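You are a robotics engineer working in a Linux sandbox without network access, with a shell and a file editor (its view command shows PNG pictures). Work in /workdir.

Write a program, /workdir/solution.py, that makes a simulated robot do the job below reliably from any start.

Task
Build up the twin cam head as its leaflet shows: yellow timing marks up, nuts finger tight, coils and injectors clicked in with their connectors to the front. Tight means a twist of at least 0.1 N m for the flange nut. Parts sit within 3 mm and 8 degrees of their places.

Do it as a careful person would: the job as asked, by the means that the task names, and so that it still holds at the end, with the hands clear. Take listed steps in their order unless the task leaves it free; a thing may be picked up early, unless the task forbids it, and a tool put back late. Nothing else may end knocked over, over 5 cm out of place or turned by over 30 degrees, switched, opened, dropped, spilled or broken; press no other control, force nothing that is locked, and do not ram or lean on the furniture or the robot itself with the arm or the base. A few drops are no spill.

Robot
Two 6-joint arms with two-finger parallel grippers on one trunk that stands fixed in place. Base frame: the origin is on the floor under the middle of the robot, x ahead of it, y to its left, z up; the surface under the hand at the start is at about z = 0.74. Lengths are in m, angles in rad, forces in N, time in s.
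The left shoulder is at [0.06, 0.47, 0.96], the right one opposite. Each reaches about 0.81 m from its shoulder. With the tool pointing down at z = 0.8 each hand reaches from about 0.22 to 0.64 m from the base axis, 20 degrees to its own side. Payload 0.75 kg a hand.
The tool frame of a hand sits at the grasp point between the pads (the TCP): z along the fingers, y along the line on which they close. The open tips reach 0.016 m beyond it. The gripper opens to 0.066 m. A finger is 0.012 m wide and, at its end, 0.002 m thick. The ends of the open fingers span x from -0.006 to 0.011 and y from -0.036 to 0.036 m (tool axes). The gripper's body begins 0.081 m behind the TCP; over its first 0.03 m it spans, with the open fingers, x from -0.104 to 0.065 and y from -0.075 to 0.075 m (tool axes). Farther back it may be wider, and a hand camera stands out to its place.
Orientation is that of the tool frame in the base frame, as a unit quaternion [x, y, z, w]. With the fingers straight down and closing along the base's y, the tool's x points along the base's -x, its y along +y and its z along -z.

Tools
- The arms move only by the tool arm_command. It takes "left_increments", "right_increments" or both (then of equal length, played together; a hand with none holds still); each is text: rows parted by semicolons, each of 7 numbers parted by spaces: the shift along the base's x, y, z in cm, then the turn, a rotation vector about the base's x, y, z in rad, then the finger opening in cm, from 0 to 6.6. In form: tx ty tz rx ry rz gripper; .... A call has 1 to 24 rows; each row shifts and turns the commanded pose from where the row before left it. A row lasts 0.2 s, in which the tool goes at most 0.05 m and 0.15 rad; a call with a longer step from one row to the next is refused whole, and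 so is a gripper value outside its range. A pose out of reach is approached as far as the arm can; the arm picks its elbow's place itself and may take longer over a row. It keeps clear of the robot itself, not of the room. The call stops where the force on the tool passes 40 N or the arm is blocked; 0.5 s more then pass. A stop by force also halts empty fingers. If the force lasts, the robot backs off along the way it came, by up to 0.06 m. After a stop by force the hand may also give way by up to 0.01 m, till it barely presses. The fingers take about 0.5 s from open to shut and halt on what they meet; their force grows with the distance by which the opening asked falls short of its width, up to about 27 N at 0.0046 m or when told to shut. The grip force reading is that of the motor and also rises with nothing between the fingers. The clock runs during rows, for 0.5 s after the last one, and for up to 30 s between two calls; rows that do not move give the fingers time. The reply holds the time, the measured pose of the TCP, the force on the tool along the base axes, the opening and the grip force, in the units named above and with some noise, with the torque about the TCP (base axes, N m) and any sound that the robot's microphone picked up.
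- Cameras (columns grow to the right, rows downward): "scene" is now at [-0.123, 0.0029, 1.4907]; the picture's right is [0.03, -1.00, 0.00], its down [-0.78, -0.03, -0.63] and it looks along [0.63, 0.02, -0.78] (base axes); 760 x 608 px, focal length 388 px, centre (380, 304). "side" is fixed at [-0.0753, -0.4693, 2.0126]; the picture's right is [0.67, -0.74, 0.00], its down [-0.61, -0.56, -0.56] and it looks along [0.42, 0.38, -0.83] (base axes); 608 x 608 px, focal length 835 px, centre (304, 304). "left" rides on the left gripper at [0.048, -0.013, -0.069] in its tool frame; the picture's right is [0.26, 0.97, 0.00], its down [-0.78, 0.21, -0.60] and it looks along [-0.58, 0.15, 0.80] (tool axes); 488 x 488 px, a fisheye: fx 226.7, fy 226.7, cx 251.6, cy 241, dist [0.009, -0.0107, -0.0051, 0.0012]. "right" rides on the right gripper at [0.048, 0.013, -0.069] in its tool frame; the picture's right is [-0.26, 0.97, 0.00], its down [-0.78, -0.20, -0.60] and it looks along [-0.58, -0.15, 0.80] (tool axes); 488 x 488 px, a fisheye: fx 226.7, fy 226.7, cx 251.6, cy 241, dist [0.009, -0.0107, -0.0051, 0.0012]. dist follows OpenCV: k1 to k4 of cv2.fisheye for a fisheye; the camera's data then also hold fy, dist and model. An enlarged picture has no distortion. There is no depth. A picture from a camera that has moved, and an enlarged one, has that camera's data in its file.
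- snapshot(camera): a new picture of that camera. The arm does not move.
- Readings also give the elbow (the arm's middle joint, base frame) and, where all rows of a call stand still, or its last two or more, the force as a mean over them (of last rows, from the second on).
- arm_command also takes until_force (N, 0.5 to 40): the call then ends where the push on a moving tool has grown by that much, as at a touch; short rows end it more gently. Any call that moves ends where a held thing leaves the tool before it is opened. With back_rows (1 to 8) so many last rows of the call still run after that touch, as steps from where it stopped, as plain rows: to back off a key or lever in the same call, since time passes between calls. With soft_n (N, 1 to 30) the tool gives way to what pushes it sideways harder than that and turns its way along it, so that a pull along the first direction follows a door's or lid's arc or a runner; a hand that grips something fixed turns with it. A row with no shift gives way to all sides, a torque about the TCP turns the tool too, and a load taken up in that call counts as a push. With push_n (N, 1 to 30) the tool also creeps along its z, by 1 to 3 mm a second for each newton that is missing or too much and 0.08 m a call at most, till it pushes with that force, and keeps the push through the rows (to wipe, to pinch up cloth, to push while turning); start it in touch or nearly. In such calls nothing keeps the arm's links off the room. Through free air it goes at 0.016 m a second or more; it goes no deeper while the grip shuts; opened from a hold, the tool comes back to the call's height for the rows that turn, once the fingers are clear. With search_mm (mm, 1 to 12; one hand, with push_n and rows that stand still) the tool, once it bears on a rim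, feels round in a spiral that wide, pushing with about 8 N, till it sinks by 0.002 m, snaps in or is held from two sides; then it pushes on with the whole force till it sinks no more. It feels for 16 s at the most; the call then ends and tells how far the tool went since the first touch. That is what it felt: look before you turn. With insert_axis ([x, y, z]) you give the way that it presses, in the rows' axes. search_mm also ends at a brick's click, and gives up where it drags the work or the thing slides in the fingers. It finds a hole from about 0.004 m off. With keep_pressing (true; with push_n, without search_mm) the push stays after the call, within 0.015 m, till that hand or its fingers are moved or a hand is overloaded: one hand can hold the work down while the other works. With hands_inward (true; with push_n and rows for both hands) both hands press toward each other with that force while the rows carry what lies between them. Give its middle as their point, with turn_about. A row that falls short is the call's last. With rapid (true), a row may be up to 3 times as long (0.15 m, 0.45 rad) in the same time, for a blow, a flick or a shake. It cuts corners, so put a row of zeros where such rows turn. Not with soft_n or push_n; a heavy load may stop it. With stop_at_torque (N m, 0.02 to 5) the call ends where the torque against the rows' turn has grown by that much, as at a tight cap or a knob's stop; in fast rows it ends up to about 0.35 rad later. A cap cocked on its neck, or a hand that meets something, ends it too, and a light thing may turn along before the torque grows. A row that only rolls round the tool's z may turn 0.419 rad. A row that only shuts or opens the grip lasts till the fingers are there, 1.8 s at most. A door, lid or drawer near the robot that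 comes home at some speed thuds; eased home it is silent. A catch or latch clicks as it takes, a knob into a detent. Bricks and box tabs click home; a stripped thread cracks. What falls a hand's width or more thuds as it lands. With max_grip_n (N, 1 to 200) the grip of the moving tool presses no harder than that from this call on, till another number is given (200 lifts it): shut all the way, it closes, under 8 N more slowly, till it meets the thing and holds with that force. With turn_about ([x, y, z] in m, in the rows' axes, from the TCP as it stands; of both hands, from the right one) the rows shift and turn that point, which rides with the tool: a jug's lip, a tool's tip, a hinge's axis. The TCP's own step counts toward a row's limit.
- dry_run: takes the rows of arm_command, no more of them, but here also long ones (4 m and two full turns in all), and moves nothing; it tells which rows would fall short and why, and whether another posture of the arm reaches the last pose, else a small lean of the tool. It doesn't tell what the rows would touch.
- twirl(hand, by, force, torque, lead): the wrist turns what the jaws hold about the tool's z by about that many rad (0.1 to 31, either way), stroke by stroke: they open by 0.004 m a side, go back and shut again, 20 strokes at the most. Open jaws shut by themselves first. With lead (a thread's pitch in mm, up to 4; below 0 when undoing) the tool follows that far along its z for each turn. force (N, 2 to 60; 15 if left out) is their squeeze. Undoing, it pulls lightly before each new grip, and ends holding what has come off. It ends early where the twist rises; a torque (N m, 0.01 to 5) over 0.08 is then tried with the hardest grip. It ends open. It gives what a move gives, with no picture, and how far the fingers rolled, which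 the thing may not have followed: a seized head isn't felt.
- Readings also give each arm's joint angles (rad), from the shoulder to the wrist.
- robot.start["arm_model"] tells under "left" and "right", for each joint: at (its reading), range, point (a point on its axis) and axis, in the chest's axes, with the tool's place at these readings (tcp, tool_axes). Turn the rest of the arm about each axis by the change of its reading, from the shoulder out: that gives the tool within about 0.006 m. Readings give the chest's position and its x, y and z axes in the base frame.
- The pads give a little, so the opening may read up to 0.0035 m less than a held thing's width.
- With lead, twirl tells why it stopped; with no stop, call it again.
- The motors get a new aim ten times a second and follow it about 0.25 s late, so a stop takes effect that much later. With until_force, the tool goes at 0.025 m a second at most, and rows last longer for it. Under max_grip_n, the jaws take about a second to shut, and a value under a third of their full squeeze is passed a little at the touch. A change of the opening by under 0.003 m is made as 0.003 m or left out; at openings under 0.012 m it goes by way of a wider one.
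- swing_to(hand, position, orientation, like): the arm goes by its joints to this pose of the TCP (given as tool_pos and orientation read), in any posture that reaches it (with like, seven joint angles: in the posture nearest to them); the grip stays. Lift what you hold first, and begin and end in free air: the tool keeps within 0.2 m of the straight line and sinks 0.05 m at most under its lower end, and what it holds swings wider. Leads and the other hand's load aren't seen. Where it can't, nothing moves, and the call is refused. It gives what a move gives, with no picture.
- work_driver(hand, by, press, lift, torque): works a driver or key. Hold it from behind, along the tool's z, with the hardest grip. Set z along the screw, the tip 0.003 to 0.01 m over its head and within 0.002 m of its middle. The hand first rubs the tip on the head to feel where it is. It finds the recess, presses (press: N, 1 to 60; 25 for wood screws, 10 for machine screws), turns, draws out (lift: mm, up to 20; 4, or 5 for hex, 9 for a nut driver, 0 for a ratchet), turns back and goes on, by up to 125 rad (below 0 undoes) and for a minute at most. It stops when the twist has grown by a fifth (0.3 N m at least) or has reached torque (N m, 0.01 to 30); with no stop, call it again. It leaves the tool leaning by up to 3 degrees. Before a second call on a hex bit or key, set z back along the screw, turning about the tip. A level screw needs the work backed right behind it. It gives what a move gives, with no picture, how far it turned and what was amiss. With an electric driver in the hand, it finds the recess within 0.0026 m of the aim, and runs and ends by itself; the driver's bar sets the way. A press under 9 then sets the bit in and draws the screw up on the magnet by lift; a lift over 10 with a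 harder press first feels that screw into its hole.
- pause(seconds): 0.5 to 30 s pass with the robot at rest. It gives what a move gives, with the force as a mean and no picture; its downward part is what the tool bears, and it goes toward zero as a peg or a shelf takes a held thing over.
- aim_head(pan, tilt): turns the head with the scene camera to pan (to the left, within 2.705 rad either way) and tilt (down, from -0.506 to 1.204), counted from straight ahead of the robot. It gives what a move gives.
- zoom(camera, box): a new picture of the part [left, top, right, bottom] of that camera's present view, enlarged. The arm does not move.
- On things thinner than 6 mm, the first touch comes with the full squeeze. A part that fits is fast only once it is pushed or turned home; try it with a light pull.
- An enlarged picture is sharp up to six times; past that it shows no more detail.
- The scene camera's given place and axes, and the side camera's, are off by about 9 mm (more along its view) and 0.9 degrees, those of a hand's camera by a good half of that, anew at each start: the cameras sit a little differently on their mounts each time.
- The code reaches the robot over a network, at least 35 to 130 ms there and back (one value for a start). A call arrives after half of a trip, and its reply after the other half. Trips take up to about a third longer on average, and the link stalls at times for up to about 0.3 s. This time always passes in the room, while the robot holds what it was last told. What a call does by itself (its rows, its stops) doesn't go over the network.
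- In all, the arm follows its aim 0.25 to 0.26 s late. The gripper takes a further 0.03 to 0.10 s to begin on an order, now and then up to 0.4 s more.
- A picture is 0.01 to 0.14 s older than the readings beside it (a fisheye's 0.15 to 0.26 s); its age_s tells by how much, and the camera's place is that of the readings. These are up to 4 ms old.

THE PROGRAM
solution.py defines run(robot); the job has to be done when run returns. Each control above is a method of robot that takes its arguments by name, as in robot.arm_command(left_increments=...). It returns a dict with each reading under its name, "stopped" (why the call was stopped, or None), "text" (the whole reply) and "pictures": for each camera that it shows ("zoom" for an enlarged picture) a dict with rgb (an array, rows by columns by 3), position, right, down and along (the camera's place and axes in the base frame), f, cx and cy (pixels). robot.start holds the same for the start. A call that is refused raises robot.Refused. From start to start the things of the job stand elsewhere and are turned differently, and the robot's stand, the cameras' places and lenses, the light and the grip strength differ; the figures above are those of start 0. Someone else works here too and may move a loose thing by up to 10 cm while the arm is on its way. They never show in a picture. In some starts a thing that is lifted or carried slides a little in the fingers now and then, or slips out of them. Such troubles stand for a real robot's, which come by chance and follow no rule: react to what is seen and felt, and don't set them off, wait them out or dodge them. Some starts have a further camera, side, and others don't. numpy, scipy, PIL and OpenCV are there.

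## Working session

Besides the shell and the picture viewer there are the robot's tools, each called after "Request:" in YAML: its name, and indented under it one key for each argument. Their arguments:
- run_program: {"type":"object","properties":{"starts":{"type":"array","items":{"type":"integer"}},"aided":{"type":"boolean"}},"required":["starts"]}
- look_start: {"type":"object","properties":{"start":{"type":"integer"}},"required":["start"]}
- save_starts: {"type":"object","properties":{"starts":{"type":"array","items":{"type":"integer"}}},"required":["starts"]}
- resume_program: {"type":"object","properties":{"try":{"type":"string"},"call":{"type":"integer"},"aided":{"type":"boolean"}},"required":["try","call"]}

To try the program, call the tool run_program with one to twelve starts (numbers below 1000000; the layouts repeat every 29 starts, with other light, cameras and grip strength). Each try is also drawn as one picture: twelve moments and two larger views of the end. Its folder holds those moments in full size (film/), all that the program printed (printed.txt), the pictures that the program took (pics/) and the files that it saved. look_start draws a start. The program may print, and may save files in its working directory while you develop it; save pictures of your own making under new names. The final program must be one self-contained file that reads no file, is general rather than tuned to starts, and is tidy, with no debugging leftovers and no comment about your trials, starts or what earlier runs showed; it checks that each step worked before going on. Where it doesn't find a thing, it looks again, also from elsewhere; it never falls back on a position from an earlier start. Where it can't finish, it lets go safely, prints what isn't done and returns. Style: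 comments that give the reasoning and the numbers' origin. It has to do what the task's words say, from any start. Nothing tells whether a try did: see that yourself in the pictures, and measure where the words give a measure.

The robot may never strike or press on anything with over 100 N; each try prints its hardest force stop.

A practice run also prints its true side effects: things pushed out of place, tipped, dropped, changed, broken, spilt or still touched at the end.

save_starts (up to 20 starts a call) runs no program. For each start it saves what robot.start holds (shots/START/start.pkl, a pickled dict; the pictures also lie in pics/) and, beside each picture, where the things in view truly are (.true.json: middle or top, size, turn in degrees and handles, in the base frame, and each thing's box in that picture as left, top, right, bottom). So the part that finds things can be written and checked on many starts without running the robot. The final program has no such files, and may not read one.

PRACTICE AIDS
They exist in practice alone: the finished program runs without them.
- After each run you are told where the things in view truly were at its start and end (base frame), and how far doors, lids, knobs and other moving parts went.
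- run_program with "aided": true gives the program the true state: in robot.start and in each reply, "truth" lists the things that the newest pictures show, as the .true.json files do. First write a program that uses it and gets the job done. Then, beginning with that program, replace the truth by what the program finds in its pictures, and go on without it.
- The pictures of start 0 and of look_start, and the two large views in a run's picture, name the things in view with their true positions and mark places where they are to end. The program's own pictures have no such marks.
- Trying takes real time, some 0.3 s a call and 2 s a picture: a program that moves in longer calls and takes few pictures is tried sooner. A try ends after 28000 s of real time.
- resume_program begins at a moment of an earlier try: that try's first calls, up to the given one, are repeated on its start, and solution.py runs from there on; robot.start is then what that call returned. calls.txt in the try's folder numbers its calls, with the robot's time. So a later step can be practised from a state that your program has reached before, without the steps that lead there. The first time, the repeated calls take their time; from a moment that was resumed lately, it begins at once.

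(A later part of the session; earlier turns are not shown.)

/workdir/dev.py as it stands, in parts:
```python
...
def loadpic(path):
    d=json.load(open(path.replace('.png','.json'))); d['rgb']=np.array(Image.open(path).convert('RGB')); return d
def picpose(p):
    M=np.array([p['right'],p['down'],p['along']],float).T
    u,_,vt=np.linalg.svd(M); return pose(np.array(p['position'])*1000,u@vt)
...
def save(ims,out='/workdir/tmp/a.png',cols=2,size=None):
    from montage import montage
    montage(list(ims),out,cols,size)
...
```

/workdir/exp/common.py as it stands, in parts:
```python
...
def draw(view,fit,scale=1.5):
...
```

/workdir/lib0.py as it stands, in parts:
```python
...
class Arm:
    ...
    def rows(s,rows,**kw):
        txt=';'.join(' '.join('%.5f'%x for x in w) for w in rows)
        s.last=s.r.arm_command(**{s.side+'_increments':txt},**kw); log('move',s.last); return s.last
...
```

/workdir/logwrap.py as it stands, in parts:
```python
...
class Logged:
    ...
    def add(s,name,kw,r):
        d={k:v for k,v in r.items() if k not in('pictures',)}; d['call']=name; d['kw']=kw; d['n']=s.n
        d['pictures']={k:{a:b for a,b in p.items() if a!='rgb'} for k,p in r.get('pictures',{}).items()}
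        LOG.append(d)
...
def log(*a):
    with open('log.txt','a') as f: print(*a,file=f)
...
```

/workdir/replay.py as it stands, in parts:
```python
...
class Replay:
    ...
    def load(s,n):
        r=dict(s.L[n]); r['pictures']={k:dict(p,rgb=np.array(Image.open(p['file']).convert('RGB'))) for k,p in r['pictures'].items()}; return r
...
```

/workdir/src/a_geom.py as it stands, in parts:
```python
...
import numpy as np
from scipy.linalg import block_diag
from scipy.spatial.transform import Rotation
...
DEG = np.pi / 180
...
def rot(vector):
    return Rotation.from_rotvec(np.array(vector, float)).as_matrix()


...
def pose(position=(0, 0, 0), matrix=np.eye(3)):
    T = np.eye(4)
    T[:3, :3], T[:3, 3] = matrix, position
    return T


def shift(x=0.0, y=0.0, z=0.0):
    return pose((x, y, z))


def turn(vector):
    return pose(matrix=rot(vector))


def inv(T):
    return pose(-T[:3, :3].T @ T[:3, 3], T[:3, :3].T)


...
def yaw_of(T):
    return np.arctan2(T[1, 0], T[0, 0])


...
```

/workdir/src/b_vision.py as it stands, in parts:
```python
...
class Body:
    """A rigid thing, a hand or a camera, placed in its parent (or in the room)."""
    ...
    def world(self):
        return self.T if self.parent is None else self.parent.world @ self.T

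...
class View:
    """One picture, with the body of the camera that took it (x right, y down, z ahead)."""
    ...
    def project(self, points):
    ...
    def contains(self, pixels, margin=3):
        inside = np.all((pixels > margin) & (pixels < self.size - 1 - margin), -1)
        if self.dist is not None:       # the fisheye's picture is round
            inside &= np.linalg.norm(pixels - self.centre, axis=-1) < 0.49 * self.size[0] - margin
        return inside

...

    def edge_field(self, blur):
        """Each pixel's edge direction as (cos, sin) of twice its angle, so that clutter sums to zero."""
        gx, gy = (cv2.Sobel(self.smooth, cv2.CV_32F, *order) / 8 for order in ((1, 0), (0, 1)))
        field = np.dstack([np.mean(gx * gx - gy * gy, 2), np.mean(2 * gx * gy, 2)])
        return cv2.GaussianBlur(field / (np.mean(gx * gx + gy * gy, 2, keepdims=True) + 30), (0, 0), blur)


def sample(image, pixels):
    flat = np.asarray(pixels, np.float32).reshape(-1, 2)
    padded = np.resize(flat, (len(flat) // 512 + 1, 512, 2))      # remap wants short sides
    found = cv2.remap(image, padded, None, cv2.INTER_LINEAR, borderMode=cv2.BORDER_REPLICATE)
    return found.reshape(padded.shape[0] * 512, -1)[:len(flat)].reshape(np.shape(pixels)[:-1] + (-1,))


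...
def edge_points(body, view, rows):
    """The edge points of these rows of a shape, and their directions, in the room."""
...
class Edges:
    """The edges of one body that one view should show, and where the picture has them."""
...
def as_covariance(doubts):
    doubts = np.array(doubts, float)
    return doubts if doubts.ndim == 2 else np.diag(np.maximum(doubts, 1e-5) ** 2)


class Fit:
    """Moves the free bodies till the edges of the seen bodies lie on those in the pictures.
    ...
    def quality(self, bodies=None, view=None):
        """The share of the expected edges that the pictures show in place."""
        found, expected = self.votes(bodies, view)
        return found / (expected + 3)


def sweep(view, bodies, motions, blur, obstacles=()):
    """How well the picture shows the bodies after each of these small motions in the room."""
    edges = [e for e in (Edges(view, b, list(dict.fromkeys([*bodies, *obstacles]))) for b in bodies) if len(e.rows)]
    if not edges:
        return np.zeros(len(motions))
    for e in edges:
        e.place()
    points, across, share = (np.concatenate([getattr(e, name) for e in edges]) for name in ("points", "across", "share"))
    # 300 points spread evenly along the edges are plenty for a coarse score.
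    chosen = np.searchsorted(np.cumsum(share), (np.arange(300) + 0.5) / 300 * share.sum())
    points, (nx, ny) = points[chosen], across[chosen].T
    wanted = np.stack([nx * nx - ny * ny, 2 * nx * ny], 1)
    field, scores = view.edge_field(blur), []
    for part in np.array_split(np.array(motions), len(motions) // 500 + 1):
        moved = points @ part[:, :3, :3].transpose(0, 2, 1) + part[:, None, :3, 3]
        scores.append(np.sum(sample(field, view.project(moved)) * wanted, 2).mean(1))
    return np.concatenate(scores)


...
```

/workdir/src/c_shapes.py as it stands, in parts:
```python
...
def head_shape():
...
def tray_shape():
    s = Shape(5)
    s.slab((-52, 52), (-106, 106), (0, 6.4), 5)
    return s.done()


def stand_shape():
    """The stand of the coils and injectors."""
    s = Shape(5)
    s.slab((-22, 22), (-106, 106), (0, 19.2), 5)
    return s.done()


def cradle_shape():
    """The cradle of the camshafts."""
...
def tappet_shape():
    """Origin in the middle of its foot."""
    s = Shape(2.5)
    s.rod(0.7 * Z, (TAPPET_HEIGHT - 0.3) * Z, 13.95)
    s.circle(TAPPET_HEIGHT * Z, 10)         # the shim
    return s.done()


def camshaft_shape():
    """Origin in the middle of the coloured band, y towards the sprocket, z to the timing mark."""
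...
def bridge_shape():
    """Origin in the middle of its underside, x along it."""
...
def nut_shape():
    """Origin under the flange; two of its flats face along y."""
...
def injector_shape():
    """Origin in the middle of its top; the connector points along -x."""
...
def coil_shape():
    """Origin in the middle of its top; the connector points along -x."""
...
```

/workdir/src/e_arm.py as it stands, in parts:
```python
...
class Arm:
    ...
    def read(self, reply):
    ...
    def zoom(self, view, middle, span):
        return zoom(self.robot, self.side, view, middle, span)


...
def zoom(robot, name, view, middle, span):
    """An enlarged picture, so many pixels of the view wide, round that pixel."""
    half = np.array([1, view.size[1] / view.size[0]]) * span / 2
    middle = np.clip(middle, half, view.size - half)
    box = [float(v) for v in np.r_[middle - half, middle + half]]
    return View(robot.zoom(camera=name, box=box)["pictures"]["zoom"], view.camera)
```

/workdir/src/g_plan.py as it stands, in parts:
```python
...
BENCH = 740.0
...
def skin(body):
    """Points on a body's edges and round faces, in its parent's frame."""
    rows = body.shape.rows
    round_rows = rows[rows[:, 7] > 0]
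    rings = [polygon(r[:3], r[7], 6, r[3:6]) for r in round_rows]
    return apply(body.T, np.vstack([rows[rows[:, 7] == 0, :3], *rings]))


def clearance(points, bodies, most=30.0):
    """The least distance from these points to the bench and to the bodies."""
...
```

View /workdir/tmp/a.png

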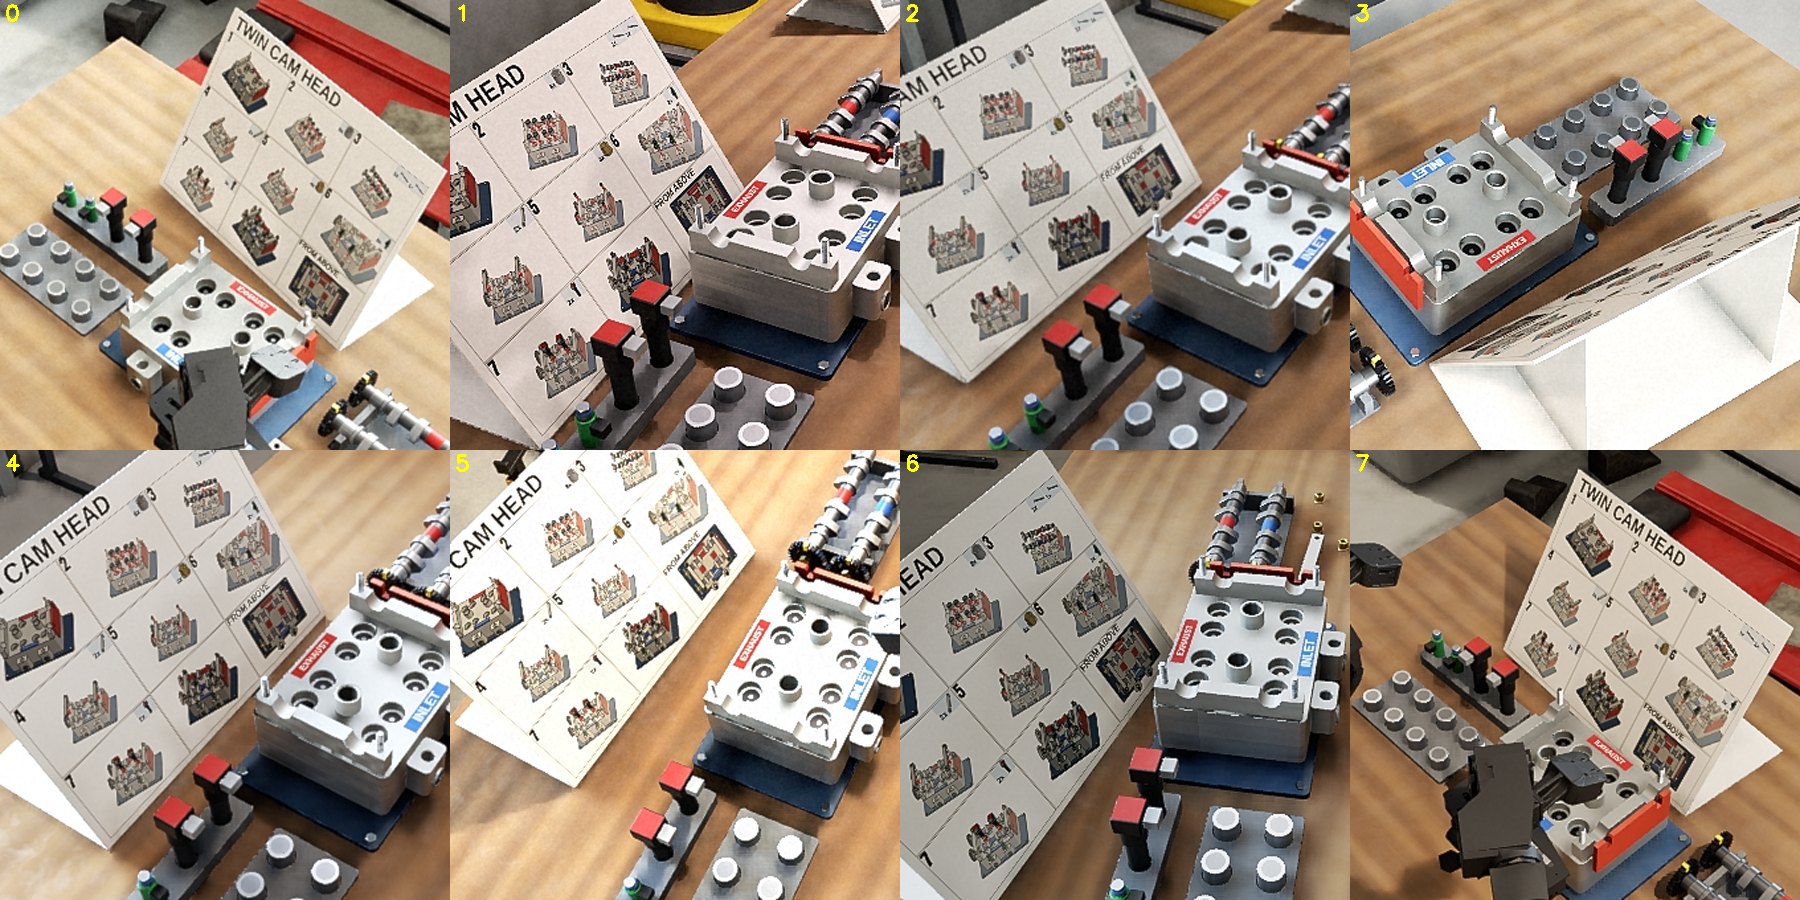

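```bash
cd /workdir && cat > src/g_survey.py <<'E'


# ---------------------------------------------------------------- finding things on the bench

class Plan:
    """A view redrawn from straight above, on level planes at any height, as a field of edge directions."""

    def __init__(self, view, middle, reach, step):
        self.view, self.middle, self.step = view, np.array([*middle[:2], 0.0]), step
        self.size = cv2.getOptimalDFTSize(int(2 * reach / step))
        line = (np.arange(self.size) - self.size // 2) * step
        self.points = self.middle + np.dstack([*np.meshgrid(line, line), np.zeros((self.size, self.size))])
        pixel = np.linalg.norm(self.middle + BENCH * Z - view.camera.world[:3, 3]) / view.f
        self.image = cv2.GaussianBlur(view.smooth, (0, 0), max(0.3, 0.35 * step / pixel))
        self.spectra = {}

    def spectrum(self, level):
        if level not in self.spectra:
            pixels = self.view.project(self.points + level * Z)
            field = edge_field(sample(self.image, pixels), 0.9) * self.view.contains(pixels)[..., None]
            self.spectra[level] = fft2(field[..., 0] + 1j * field[..., 1])
        return self.spectra[level]

    def scores(self, bodies):
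        """How well the bodies, which stand at the plan's middle, show at each of its points.  An edge
        is drawn into the nearest of a few levels, so that perspective holds all over the plan."""
        eye, layer = self.view.camera.world[:3, 3], 6 * self.step
        edges = [Edges(self.view, body, bodies) for body in bodies]
        points, directions = (np.vstack(part) for part in zip(*[edge_points(e.body, self.view, e.rows) for e in edges]))
        levels = BENCH + layer * np.round((points[:, 2:] - BENCH) / layer)
        flat, ahead = (eye + (p - eye) * (levels - eye[2]) / (p[:, 2:] - eye[2]) for p in (points, points + directions))
        across = (ahead - flat) @ (-1j, 1, 0)
        weights = np.concatenate([e.rows[:, 6] for e in edges]) * across ** 2 / np.maximum(np.abs(across), 1e-6)
        cells = np.round((flat - self.middle)[:, 1::-1] / self.step).astype(int) % self.size
        total = 0
        for level in np.unique(levels):
            stencil, chosen = np.zeros((self.size, self.size), np.complex64), levels[:, 0] == level
            np.add.at(stencil, tuple(cells[chosen].T), weights[chosen])
            total = total + self.spectrum(level) * np.conj(fft2(stencil))
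        return ifft2(total).real / np.abs(weights).sum()

    def candidates(self, bodies, rests, count):
        """The likeliest poses of the first body, which the others ride on, with their scores.
        `rests` are the ways that it may stand, as poses on the bench under the origin."""
        scores = []
        for rest in rests:
            bodies[0].T = shift(*self.middle) @ rest
            scores.append(self.scores(bodies))
        best, which = np.max(scores, 0), np.argmax(scores, 0)
        peaks = np.argwhere(best == cv2.dilate(best, np.ones((7, 7), np.uint8)))
        peaks = sorted(map(tuple, peaks), key=lambda cell: -best[cell])[:count]
        return [(best[cell], shift(*self.points[cell]) @ rests[which[cell]]) for cell in peaks]


def standing(step, period=360):
    """Upright on the bench, turned in steps of so many degrees."""
    return [shift(z=BENCH) @ turn(angle * DEG * Z) for angle in np.arange(-period / 2, period / 2, step)]
E
python3 - <<'E'
import re
p='/workdir/src/b_vision.py'; s=open(p).read()
old=s[s.index("    def edge_field(self, blur):"):s.index("def sample(image, pixels):")]
new='''
def edge_field(image, blur):
    """Each pixel's edge direction as (cos, sin) of twice its angle, so that clutter sums to zero."""
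    gx, gy = (cv2.Sobel(image, cv2.CV_32F, *order) / 8 for order in ((1, 0), (0, 1)))
    field = np.dstack([np.mean(gx * gx - gy * gy, 2), np.mean(2 * gx * gy, 2)])
    return cv2.GaussianBlur(field / (np.mean(gx * gx + gy * gy, 2, keepdims=True) + 30), (0, 0), blur)


'''
s=s.replace(old,new).replace("view.edge_field(blur)","edge_field(view.smooth, blur)")
open(p,'w').write(s)
p='/workdir/src/a_geom.py'; s=open(p).read()
s=s.replace("from scipy.linalg","from scipy.fft import fft2, ifft2\nfrom scipy.linalg"); open(p,'w').write(s)
E
cat > s1.py <<'E'
from dev import *
import time
def views_of(s,run='040'):
    fs=sorted(glob.glob(f'runs/{run}_start{s}/pics/*zoom.png'))[:3]; ps=[loadpic(f) for f in fs]
    w=loadpic(sorted(glob.glob(f'runs/{run}_start{s}/pics/*scene.png'))[1])
    cam=Body('scene',picpose(w))
    for p in ps: assert np.allclose(picpose(p),cam.T,atol=1e-2),(picpose(p),cam.T)
    return cam,View(w,cam),[View(p,cam) for p in ps]
if __name__=='__main__':
  for s in (0,6):
    cam,w,vs=views_of(s)
    tray=Body('tray',np.eye(4),tray_shape()); t=tappet_shape()
    G=dict(head=([Body('head',np.eye(4),head_shape())],standing(4)),
      tray=([tray]+[Body('t',shift(x,y,2.8),t,tray) for x in(-28,28) for y in(-78,-26,26,78)],standing(4,180)),
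      bridge=([Body('b',np.eye(4),bridge_shape())],standing(3,180)))
    st=Body('stand',np.eye(4),stand_shape()); G['stand']=([st]+[Body('i',shift(0,y,66.4),injector_shape(),st) for y in(82,36)]+[Body('k',shift(0,y,109.2),coil_shape(),st) for y in(-18,-78)],standing(4))
    cr=Body('cradle',np.eye(4),cradle_shape()); G['cradle']=([cr]+[Body('c',shift(x,0,33.4),camshaft_shape(),cr) for x in(-32,32)],standing(4))
    plans=[Plan(v,(520,y),360,3) for v,y in zip(vs,(380,0,-380))]
    for k,(g,r) in G.items():
        t0=time.time(); c=sorted([x for p in plans for x in p.candidates(g,r,4)],key=lambda x:-x[0])[:6]
        print(s,k,'%.1fs'%(time.time()-t0),[('%.2f'%a,*T[:2,3].round(),round(yaw_of(T)/DEG)) for a,T in c])
    t0=time.time(); plans=[Plan(v,(520,y),300,1) for v,y in zip(vs,(380,0,-380))]
    c=sorted([x for p in plans for x in p.candidates([Body('n',np.eye(4),nut_shape())],standing(15,60),12)],key=lambda x:-x[0])[:14]
    print(s,'nut','%.1fs'%(time.time()-t0),[('%.2f'%a,*T[:2,3].round()) for a,T in c])
E
python3 s1.py 2>&1 | sed 's/np.float64//g; s/[()]//g'
```

```text
0 head 2.1s ['0.56', 598.0, 135.0, 0, '0.34', 598.0, 134.0, 0, '0.28', 598.0, 99.0, -180, '0.26', 598.0, 165.0, 0, '0.23', 574.0, 132.0, 0, '0.19', 598.0, 224.0, -180]
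0 tray 1.0s ['0.52', 556.0, 413.0, 2, '0.42', 556.0, 362.0, -2, '0.35', 556.0, 467.0, 2, '0.32', 553.0, 308.0, -2, '0.25', 640.0, 147.0, 2, '0.25', 610.0, 72.0, -90]
0 bridge 0.4s ['0.68', 547.0, -90.0, -87, '0.63', 463.0, -57.0, 84, '0.62', 529.0, -90.0, -87, '0.62', 445.0, -54.0, 81, '0.46', 631.0, 386.0, -90, '0.43', 484.0, 428.0, -90]
0 stand 2.0s ['0.51', 661.0, 416.0, 0, '0.31', 661.0, 377.0, -180, '0.30', 661.0, 320.0, -180, '0.28', 679.0, 36.0, 88, '0.27', 697.0, 39.0, -92, '0.27', 592.0, 9.0, -88]
0 cradle 2.2s ['0.16', 619.0, 0.0, -176, '0.15', 625.0, -54.0, -180, '0.15', 646.0, 120.0, -180, '0.15', 640.0, 45.0, 176, '0.14', 670.0, 425.0, -156, '0.13', 655.0, -173.0, 0]
0 nut 0.8s ['0.49', 389.0, -298.0, '0.49', 504.0, -223.0, '0.49', 438.0, -239.0, '0.48', 721.0, 538.0, '0.45', 504.0, -223.0, '0.45', 456.0, -287.0, '0.44', 682.0, 512.0, '0.42', 656.0, 22.0, '0.42', 722.0, 487.0, '0.42', 439.0, -240.0, '0.42', 780.0, 23.0, '0.41', 554.0, 97.0, '0.41', 669.0, -673.0, '0.41', 673.0, 22.0]
6 head 2.1s ['0.55', 592.0, 117.0, 0, '0.28', 592.0, 119.0, 0, '0.27', 592.0, 84.0, -180, '0.25', 592.0, 147.0, 0, '0.25', 571.0, 117.0, 0, '0.18', 592.0, 155.0, -180]
6 tray 1.0s ['0.47', 556.0, 395.0, -2, '0.36', 556.0, 341.0, -2, '0.30', 559.0, 446.0, -2, '0.28', 553.0, 290.0, -2, '0.25', 634.0, 129.0, -2, '0.23', 604.0, 54.0, -90]
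6 bridge 0.4s ['0.60', 544.0, -132.0, 87, '0.60', 445.0, -147.0, 78, '0.57', 427.0, -144.0, 78, '0.56', 526.0, -132.0, 87, '0.51', 562.0, -164.0, 87, '0.51', 445.0, -146.0, 78]
6 stand 2.1s ['0.48', 658.0, 392.0, 0, '0.29', 658.0, 356.0, -180, '0.29', 583.0, -9.0, -88, '0.28', 658.0, 296.0, -180, '0.26', 589.0, 24.0, -92, '0.25', 658.0, 332.0, 0]
6 cradle 2.3s ['0.15', 640.0, 99.0, 176, '0.15', 550.0, 30.0, 176, '0.14', 607.0, -69.0, -180, '0.14', 643.0, 144.0, 176, '0.14', 643.0, -191.0, 0, '0.13', 670.0, 404.0, -156]
6 nut 0.8s ['0.53', 543.0, -246.0, '0.51', 501.0, -207.0, '0.49', 542.0, -247.0, '0.48', 403.0, -253.0, '0.48', 722.0, 512.0, '0.47', 720.0, 462.0, '0.46', 548.0, -329.0, '0.44', 784.0, 166.0, '0.44', 501.0, -207.0, '0.43', 648.0, 5.0, '0.41', 682.0, 488.0, '0.41', 665.0, 4.0, '0.41', 632.0, -136.0, '0.40', 670.0, -88.0]
```

```bash
cd /workdir && cat > s2.py <<'E'
from s1 import *
for s in (0,6,1):
    cam,w,vs=views_of(s)
    cr=Body('cradle',np.eye(4),cradle_shape()); g=[cr]+[Body('c',shift(x,0,33.4),camshaft_shape(),cr) for x in(-32,32)]
    for step in (3,2,1.5):
        plans=[Plan(v,(520,y),360,step) for v,y in zip(vs,(380,0,-380))]
        for nm,gg,r in (('all',g,standing(3,12)),('cam',[Body('c',np.eye(4),camshaft_shape())],[shift(z=33.4)@T for T in standing(3,12)])):
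            t0=time.time(); c=sorted([x for p in plans for x in p.candidates(gg,r,4)],key=lambda x:-x[0])[:5]
            print(s,step,nm,'%.1fs'%(time.time()-t0),[('%.2f'%a,*T[:2,3].round(),round(yaw_of(T)/DEG)) for a,T in c])
cr.T=shift(651,-185,740); f=Fit(vs[1:],g,{cr:[10,10,3,.01,.01,.02]},doubts=(12,8,6,4,2.5,1.5,1,1)); print(f.quality(),cr.T[:3,3])
save([draw(vs[1],g,scale=4,crop=(430,80,760,300),fit=f)],cols=1)
E
python3 s2.py 2>&1 | sed 's/np.float64//g; s/[()]//g'
```

```text
0 3 all 0.3s ['0.15', 646.0, 120.0, 0, '0.15', 643.0, 210.0, 3, '0.15', 646.0, 147.0, 0, '0.14', 646.0, -36.0, 3, '0.13', 655.0, -173.0, 0]
0 3 cam 0.1s ['0.21', 646.0, 99.0, 0, '0.19', 604.0, 210.0, 0, '0.19', 583.0, -3.0, 3, '0.19', 613.0, -39.0, 3, '0.15', 685.0, 317.0, 0]
0 2 all 0.6s ['0.24', 656.0, -174.0, 0, '0.23', 656.0, -174.0, 0, '0.16', 652.0, -38.0, 0, '0.15', 648.0, 120.0, 0, '0.15', 646.0, 212.0, 3]
0 2 cam 0.1s ['0.23', 688.0, -174.0, 0, '0.22', 612.0, -38.0, 3, '0.21', 624.0, -174.0, 0, '0.20', 790.0, 122.0, -6, '0.19', 636.0, 96.0, -6]
0 1.5 all 1.2s ['0.30', 655.0, -174.0, 0, '0.28', 655.0, -176.0, 0, '0.17', 652.0, -39.0, 0, '0.14', 644.0, 212.0, 3, '0.14', 818.0, 108.0, 0]
0 1.5 cam 0.2s ['0.30', 688.0, -174.0, 0, '0.29', 624.0, -174.0, 0, '0.25', 688.0, -174.0, 0, '0.25', 624.0, -176.0, 0, '0.24', 613.0, -39.0, 3]
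6 3 all 0.2s ['0.15', 640.0, 102.0, -3, '0.15', 643.0, -191.0, -3, '0.14', 640.0, 126.0, -3, '0.14', 640.0, 192.0, 0, '0.14', 640.0, 144.0, -3]
6 3 cam 0.1s ['0.19', 631.0, 78.0, -6, '0.19', 601.0, 192.0, 0, '0.19', 592.0, 54.0, -3, '0.19', 757.0, 156.0, 0, '0.16', 757.0, 251.0, 3]
6 2 all 0.6s ['0.24', 642.0, -190.0, 0, '0.18', 642.0, -192.0, 0, '0.15', 642.0, 102.0, 0, '0.14', 640.0, -56.0, 0, '0.13', 642.0, 192.0, 0]
6 2 cam 0.1s ['0.21', 674.0, -192.0, 0, '0.19', 754.0, 132.0, 0, '0.19', 630.0, 78.0, -6, '0.19', 610.0, -190.0, 0, '0.19', 604.0, -56.0, 3]
6 1.5 all 1.3s ['0.29', 642.0, -191.0, 0, '0.22', 642.0, -190.0, 0, '0.15', 640.0, -56.0, 0, '0.13', 704.0, -191.0, 0, '0.13', 640.0, 100.0, 0]
6 1.5 cam 0.2s ['0.29', 673.0, -191.0, 0, '0.25', 610.0, -190.0, 0, '0.22', 673.0, -192.0, 0, '0.19', 606.0, -56.0, 3, '0.19', 752.0, 198.0, 0]
1 3 all 0.2s ['0.17', 673.0, -48.0, 0, '0.16', 676.0, -185.0, 0, '0.15', 673.0, 114.0, 0, '0.15', 670.0, 75.0, -3, '0.15', 643.0, -6.0, 0]
1 3 cam 0.0s ['0.24', 682.0, -9.0, 3, '0.23', 676.0, 87.0, -3, '0.21', 634.0, -48.0, 3, '0.20', 679.0, 36.0, 0, '0.17', 790.0, 269.0, 3]
1 2 all 0.7s ['0.25', 678.0, -186.0, 0, '0.22', 676.0, -184.0, 0, '0.19', 674.0, -48.0, 0, '0.15', 672.0, 114.0, 0, '0.14', 648.0, 38.0, 0]
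1 2 cam 0.1s ['0.23', 712.0, -186.0, -3, '0.23', 636.0, -48.0, 3, '0.23', 644.0, -184.0, 0, '0.22', 676.0, -12.0, 0, '0.21', 684.0, -10.0, 3]
1 1.5 all 1.2s ['0.31', 676.0, -185.0, 0, '0.28', 678.0, -186.0, 0, '0.20', 674.0, -48.0, 0, '0.17', 666.0, -46.0, 0, '0.16', 664.0, -184.0, 0]
1 1.5 cam 0.2s ['0.32', 644.0, -185.0, 0, '0.29', 710.0, -185.0, 0, '0.27', 710.0, -186.0, 0, '0.25', 644.0, -186.0, 0, '0.23', 636.0, -48.0, 3]
0.21738270318360384 [ 642.19 -183.9   743.22]
```

View /workdir/tmp/a.png

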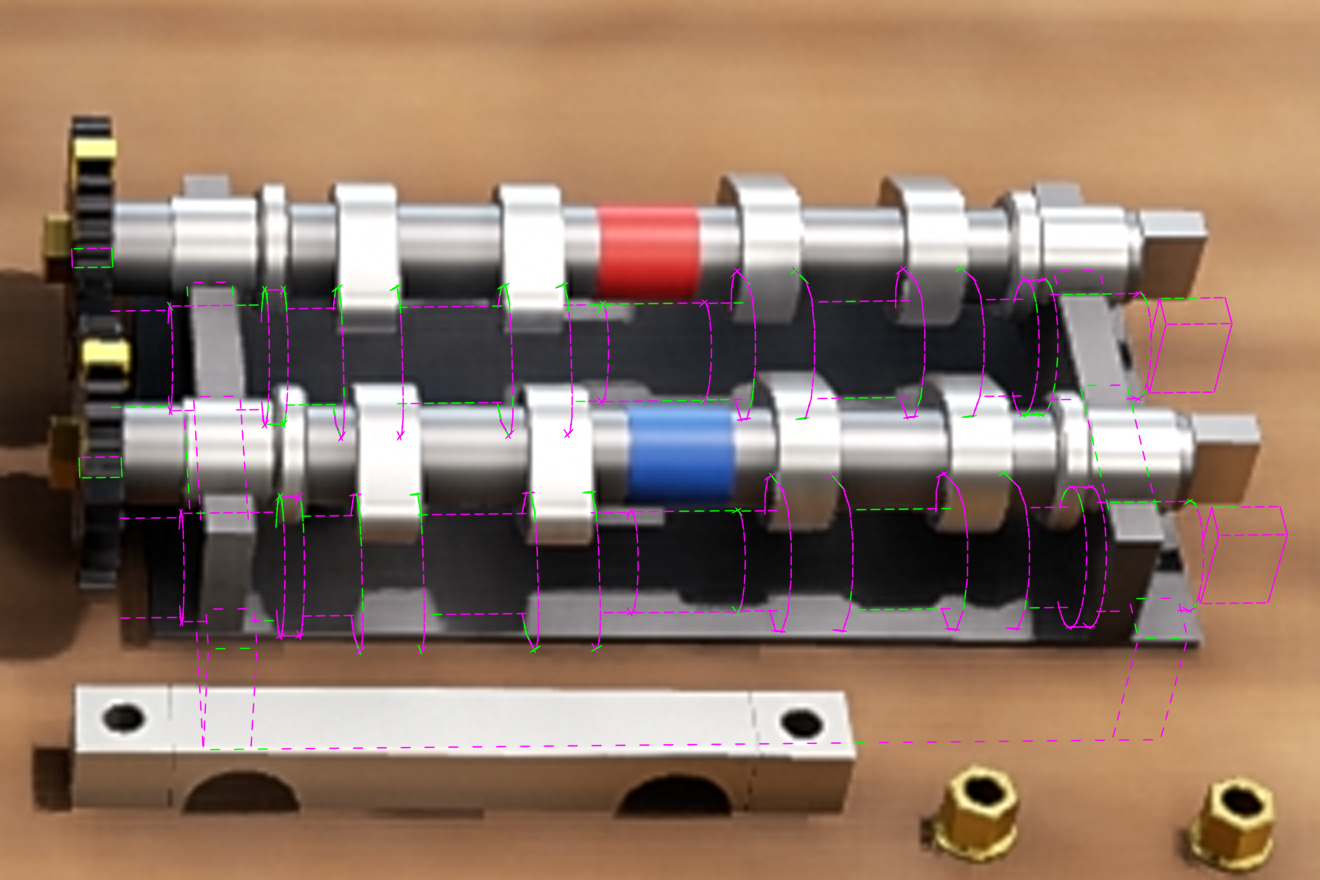

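```bash
cd /workdir && python3 - <<'E'
p='/workdir/src/g_survey.py'; s=open(p).read()
s=s[:s.index("def standing(step")]
s+='''def standing(step, period=360, rest=np.eye(4)):
    """On the bench, turned in steps of so many degrees; those that face the robot come first."""
    return [shift(z=BENCH) @ turn(angle * DEG * Z) @ rest for angle in sorted(np.arange(-period / 2, period / 2, step), key=abs)]


def level_doubts(T, across, round, up=0.01):
    """The doubts, in its own axes, of a thing at T that can only slide and turn on the bench."""
    axes = block_diag(T[:3, :3], T[:3, :3])
    return axes.T @ as_covariance([across, across, up, 0.002 * up, 0.002 * up, round]) @ axes


def overlaps(body, others):
    """Whether another thing stands where this one's middle would be."""
    middle = skin(body).mean(0)
    return clearance(middle + np.outer(np.linspace(BENCH + 5 - middle[2], 25, 6), Z), others, 4) < 4


def locate(plans, bodies, rests, others, count=6, up=0.01):
    """Put the first body, which the others ride on, where the plans' views show them best, and tell how well."""
    first, views = bodies[0], [plan.view for plan in plans]
    found = sorted((c for plan in plans for c in plan.candidates(bodies, rests, 30)), key=lambda c: -c[0])
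    tried, best = [], (0.0, first.T)
    for score, first.T in found:
        if not overlaps(first, others) and all(np.linalg.norm(first.T[:3, 3] - p) > 6 for p in tried):
            tried.append(first.T[:3, 3])
            quality = Fit(views, bodies, {first: level_doubts(first.T, 3, 0.1, up)}, others, (4, 2.5, 1.5, 1, 1)).quality()
            log('   candidate',first.name,'%.2f %.2f'%(score,quality),first.T[:3,3].round(),round(yaw_of(first.T)/DEG))
            best = max(best, (quality, first.T), key=lambda b: b[0])
            if len(tried) == count:
                break
    quality, first.T = best
    return quality
'''
open(p,'w').write(s)
E
cat > s3.py <<'E'
from s1 import *
import dev
L=[]
dev.log=lambda *a:L.append(' '.join(map(str,a)))
def truth(s):
    th={}
    for f in glob.glob(f'shots/{s}/pics/*.true.json'):
        for t in json.load(open(f))['things']: th[(t['name'],tuple(t.get('centre',t.get('top'))))]=t
    return list(th.values())
for s in map(int,sys.argv[1:]):
    t0=time.time(); L.clear()
    cam,w,vs=views_of(s); cam0=cam.T.copy(); mids=[(520,y) for y in (380,0,-380)]
    head=Body('head',np.eye(4),head_shape()); tray=Body('tray',np.eye(4),tray_shape()); t=tappet_shape()
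    st=Body('stand',np.eye(4),stand_shape()); cr=Body('cradle',np.eye(4),cradle_shape())
    G=[[head],[tray]+[Body('t',shift(x,y,2.8),t,tray) for x in(-28,28) for y in(-78,-26,26,78)],
       [st]+[Body('i',shift(0,y,66.4),injector_shape(),st) for y in(82,36)]+[Body('k',shift(0,y,109.2),coil_shape(),st) for y in(-18,-78)],
       [cr]+[Body('c',shift(x,0,33.4),camshaft_shape(),cr) for x in(-32,32)]]
    known=[]; q=[]
    for k,g in enumerate(G):
        plans=[Plan(v,m,360,2) for v,m in zip(vs,mids)]
        q.append(locate(plans,g,standing(3)[:7],known,3,up=8 if k==0 else 3))
        known+=g; g[0].T=pose((*g[0].T[:2,3],BENCH),rot(yaw_of(g[0].T)*Z))
        f=Fit(vs,known,{cam:[9,9,12]+[.9*DEG]*3}|{h[0]:[30,30,0,0,0,.1] for h in G[:k+1]},doubts=(10,7,5,3,2,1.5,1,1),ties={cam:cam0})
    print(s,np.round(q,2),'all %.2f'%f.quality(),'head',head.T[:2,3],'%.2f'%(yaw_of(head.T)/DEG),'rel err',[(np.r_[(inv(head.T)@h[0].T)[:2,3]-(np.array(p)-(595,125)),yaw_of(inv(head.T)@h[0].T)/DEG]).round(1).tolist() for h,p in zip(G[1:],((553,403),(657,403),(651,-185)))],'%.1fs'%(time.time()-t0))
    to_true=shift(595,125,740)@inv(head.T); tr=truth(s); L.clear()
    plans=[Plan(v,m,330,1.2) for v,m in zip(vs,mids)]; out=[]
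    for nm,shape,n,rests in (('bridge',bridge_shape(),3,standing(3,180)),('nut',nut_shape(),7,standing(15,60))):
        pl=[Plan(v,m,360,3) for v,m in zip(vs,mids)] if nm=='bridge' else plans
        for i in range(n):
            b=Body(nm,np.eye(4),shape); qq=locate(pl,[b],rests,known,6); P=(to_true@b.T)[:3,3]
            e=min(np.linalg.norm(np.array(t['centre'][:2])*1000-P[:2]) for t in tr if nm in t['name'])
            out.append('%s %.2f e%.1f%s'%(nm[0],qq,e,P[:2].round() if e>5 else ''))
            if nm=='nut' or i<2: known.append(b)
    print('   ',' | '.join(out),'%.1fs'%(time.time()-t0))
E
python3 s3.py 0 1 2 3 5 6 8 9 11 2>&1 | sed 's/np.float64//g; s/[()]//g'
```

```text
0 [0.83 0.93 0.91 0.88] all 0.87 head [591.19 126.52] 0.73 rel err [[-0.2, 0.1, 0.0], [-0.1, 0.2, 0.0], [0.2, -0.3, 0.1]] 6.2s
    b 0.97 e0.6 | b 0.95 e0.3 | b 0.59 e197.4[705.  15.] | n 0.83 e0.4 | n 0.80 e0.5 | n 0.79 e1.0 | n 0.76 e0.5 | n 0.69 e737.5[716. 472.] | n 0.68 e785.1[716. 522.] | n 0.53 e447.1[ 664. -691.] 11.1s
1 [0.83 0.85 0.88 0.84] all 0.85 head [600.47 122.22] -0.27 rel err [[-0.3, -0.2, -0.0], [-0.1, -0.2, -0.0], [-0.1, -0.2, 0.1]] 6.3s
    b 0.94 e0.2 | b 0.92 e0.4 | b 0.81 e206.7[695.  17.] | n 0.80 e0.4 | n 0.76 e0.6 | n 0.71 e0.8 | n 0.71 e784.9[717. 521.] | n 0.69 e0.4 | n 0.67 e493.1[821. 164.] | n 0.65 e737.3[717. 473.] 10.8s
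2 [0.82 0.87 0.9  0.87] all 0.86 head [599.48 138.27] 1.07 rel err [[-0.3, -0.1, -0.0], [-0.1, -0.0, -0.0], [-0.2, -0.2, 0.0]] 6.0s
    b 0.98 e0.6 | b 0.89 e0.6 | b 0.68 e211.6[705.  17.] | n 0.83 e1.0 | n 0.82 e0.8 | n 0.80 e0.6 | n 0.79 e0.7 | n 0.74 e753.4[717. 522.] | n 0.65 e706.0[717. 473.] | n 0.68 e551.3[823. 251.] 10.4s
3 [0.85 0.91 0.88 0.89] all 0.64 head [608.59 137.84] 0.36 rel err [[-19.9, 0.0, -0.1], [-19.6, 0.1, -0.0], [-19.9, -0.5, -0.0]] 5.6s
    b 0.98 e20.5[ 405. -144.] | b 0.97 e20.9[ 464. -120.] | b 0.68 e256.2[704.  14.] | n 0.84 e20.3[ 542. -177.] | n 0.81 e20.4[ 540. -288.] | n 0.80 e20.2[ 451. -276.] | n 0.75 e20.8[ 474. -322.] | n 0.65 e378.6[802. 116.] | n 0.64 e664.0[695. 473.] | n 0.52 e711.6[694. 522.] 10.0s
5 [0.86 0.83 0.91 0.89] all 0.88 head [594.49 129.27] 0.54 rel err [[-0.1, -0.2, -0.1], [0.0, 0.0, -0.0], [0.1, -0.2, 0.0]] 5.3s
    b 0.88 e0.7 | b 0.85 e0.9 | b 0.58 e18.7[ 498. -106.] | n 0.85 e0.7 | n 0.80 e0.6 | n 0.76 e0.7 | n 0.74 e0.6 | n 0.70 e675.8[717. 473.] | n 0.61 e720.2[718. 522.] | n 0.59 e384.0[ 664. -690.] 9.7s
6 [0.85 0.92 0.92 0.88] all 0.88 head [601.7  114.17] -0.86 rel err [[-0.3, 0.0, 0.0], [-0.1, 0.2, 0.0], [0.2, -0.3, 0.0]] 5.2s
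    b 0.85 e0.8 | b 0.82 e0.4 | b 0.58 e17.9[ 570. -131.] | n 0.84 e0.5 | n 0.80 e0.7 | n 0.76 e1.1 | n 0.75 e0.1 | n 0.72 e707.6[717. 473.] | n 0.67 e533.4[791. 249.] | n 0.66 e755.2[717. 523.] 9.5s
8 [0.84 0.91 0.9  0.9 ] all 0.87 head [584.54 128.89] 0.15 rel err [[-0.3, 0.0, 0.1], [-0.1, 0.2, 0.0], [0.4, -0.4, 0.0]] 5.4s
    b 0.97 e1.0 | b 0.94 e0.7 | b 0.61 e20.1[ 425. -104.] | n 0.86 e0.9 | n 0.82 e1.1 | n 0.81 e0.4 | n 0.74 e0.3 | n 0.63 e721.6[716. 473.] | n 0.60 e768.8[715. 523.] | n 0.51 e445.1[785. 121.] 9.5s
9 [0.82 0.94 0.86 0.88] all 0.65 head [610.37 131.76] 0.76 rel err [[-17.7, 0.1, 0.1], [-17.5, 0.4, 0.2], [-16.2, -0.5, 0.1]] 5.0s
    b 0.98 e16.9[ 532. -110.] | b 0.98 e17.0[ 414. -139.] | b 0.57 e196.9[704.  12.] | n 0.84 e17.0[ 475. -219.] | n 0.79 e17.0[ 427. -255.] | n 0.75 e16.3[ 529. -266.] | n 0.67 e768.1[698. 522.] | n 0.66 e16.4[ 522. -339.] | n 0.65 e720.6[698. 472.] | n 0.48 e430.0[770. 110.] 8.9s
11 [0.88 0.93 0.91 0.87] all 0.89 head [594.26 116.19] -0.06 rel err [[-0.3, 0.1, -0.1], [-0.1, 0.4, 0.1], [0.3, -0.3, 0.1]] 5.4s
    b 0.98 e0.2 | b 0.97 e0.2 | b 0.52 e321.4[766. 131.] | n 0.87 e0.3 | n 0.76 e0.3 | n 0.74 e0.3 | n 0.74 e0.4 | n 0.67 e686.2[716. 473.] | n 0.66 e732.0[716. 522.] | n 0.53 e406.4[ 665. -691.] 9.6s
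```

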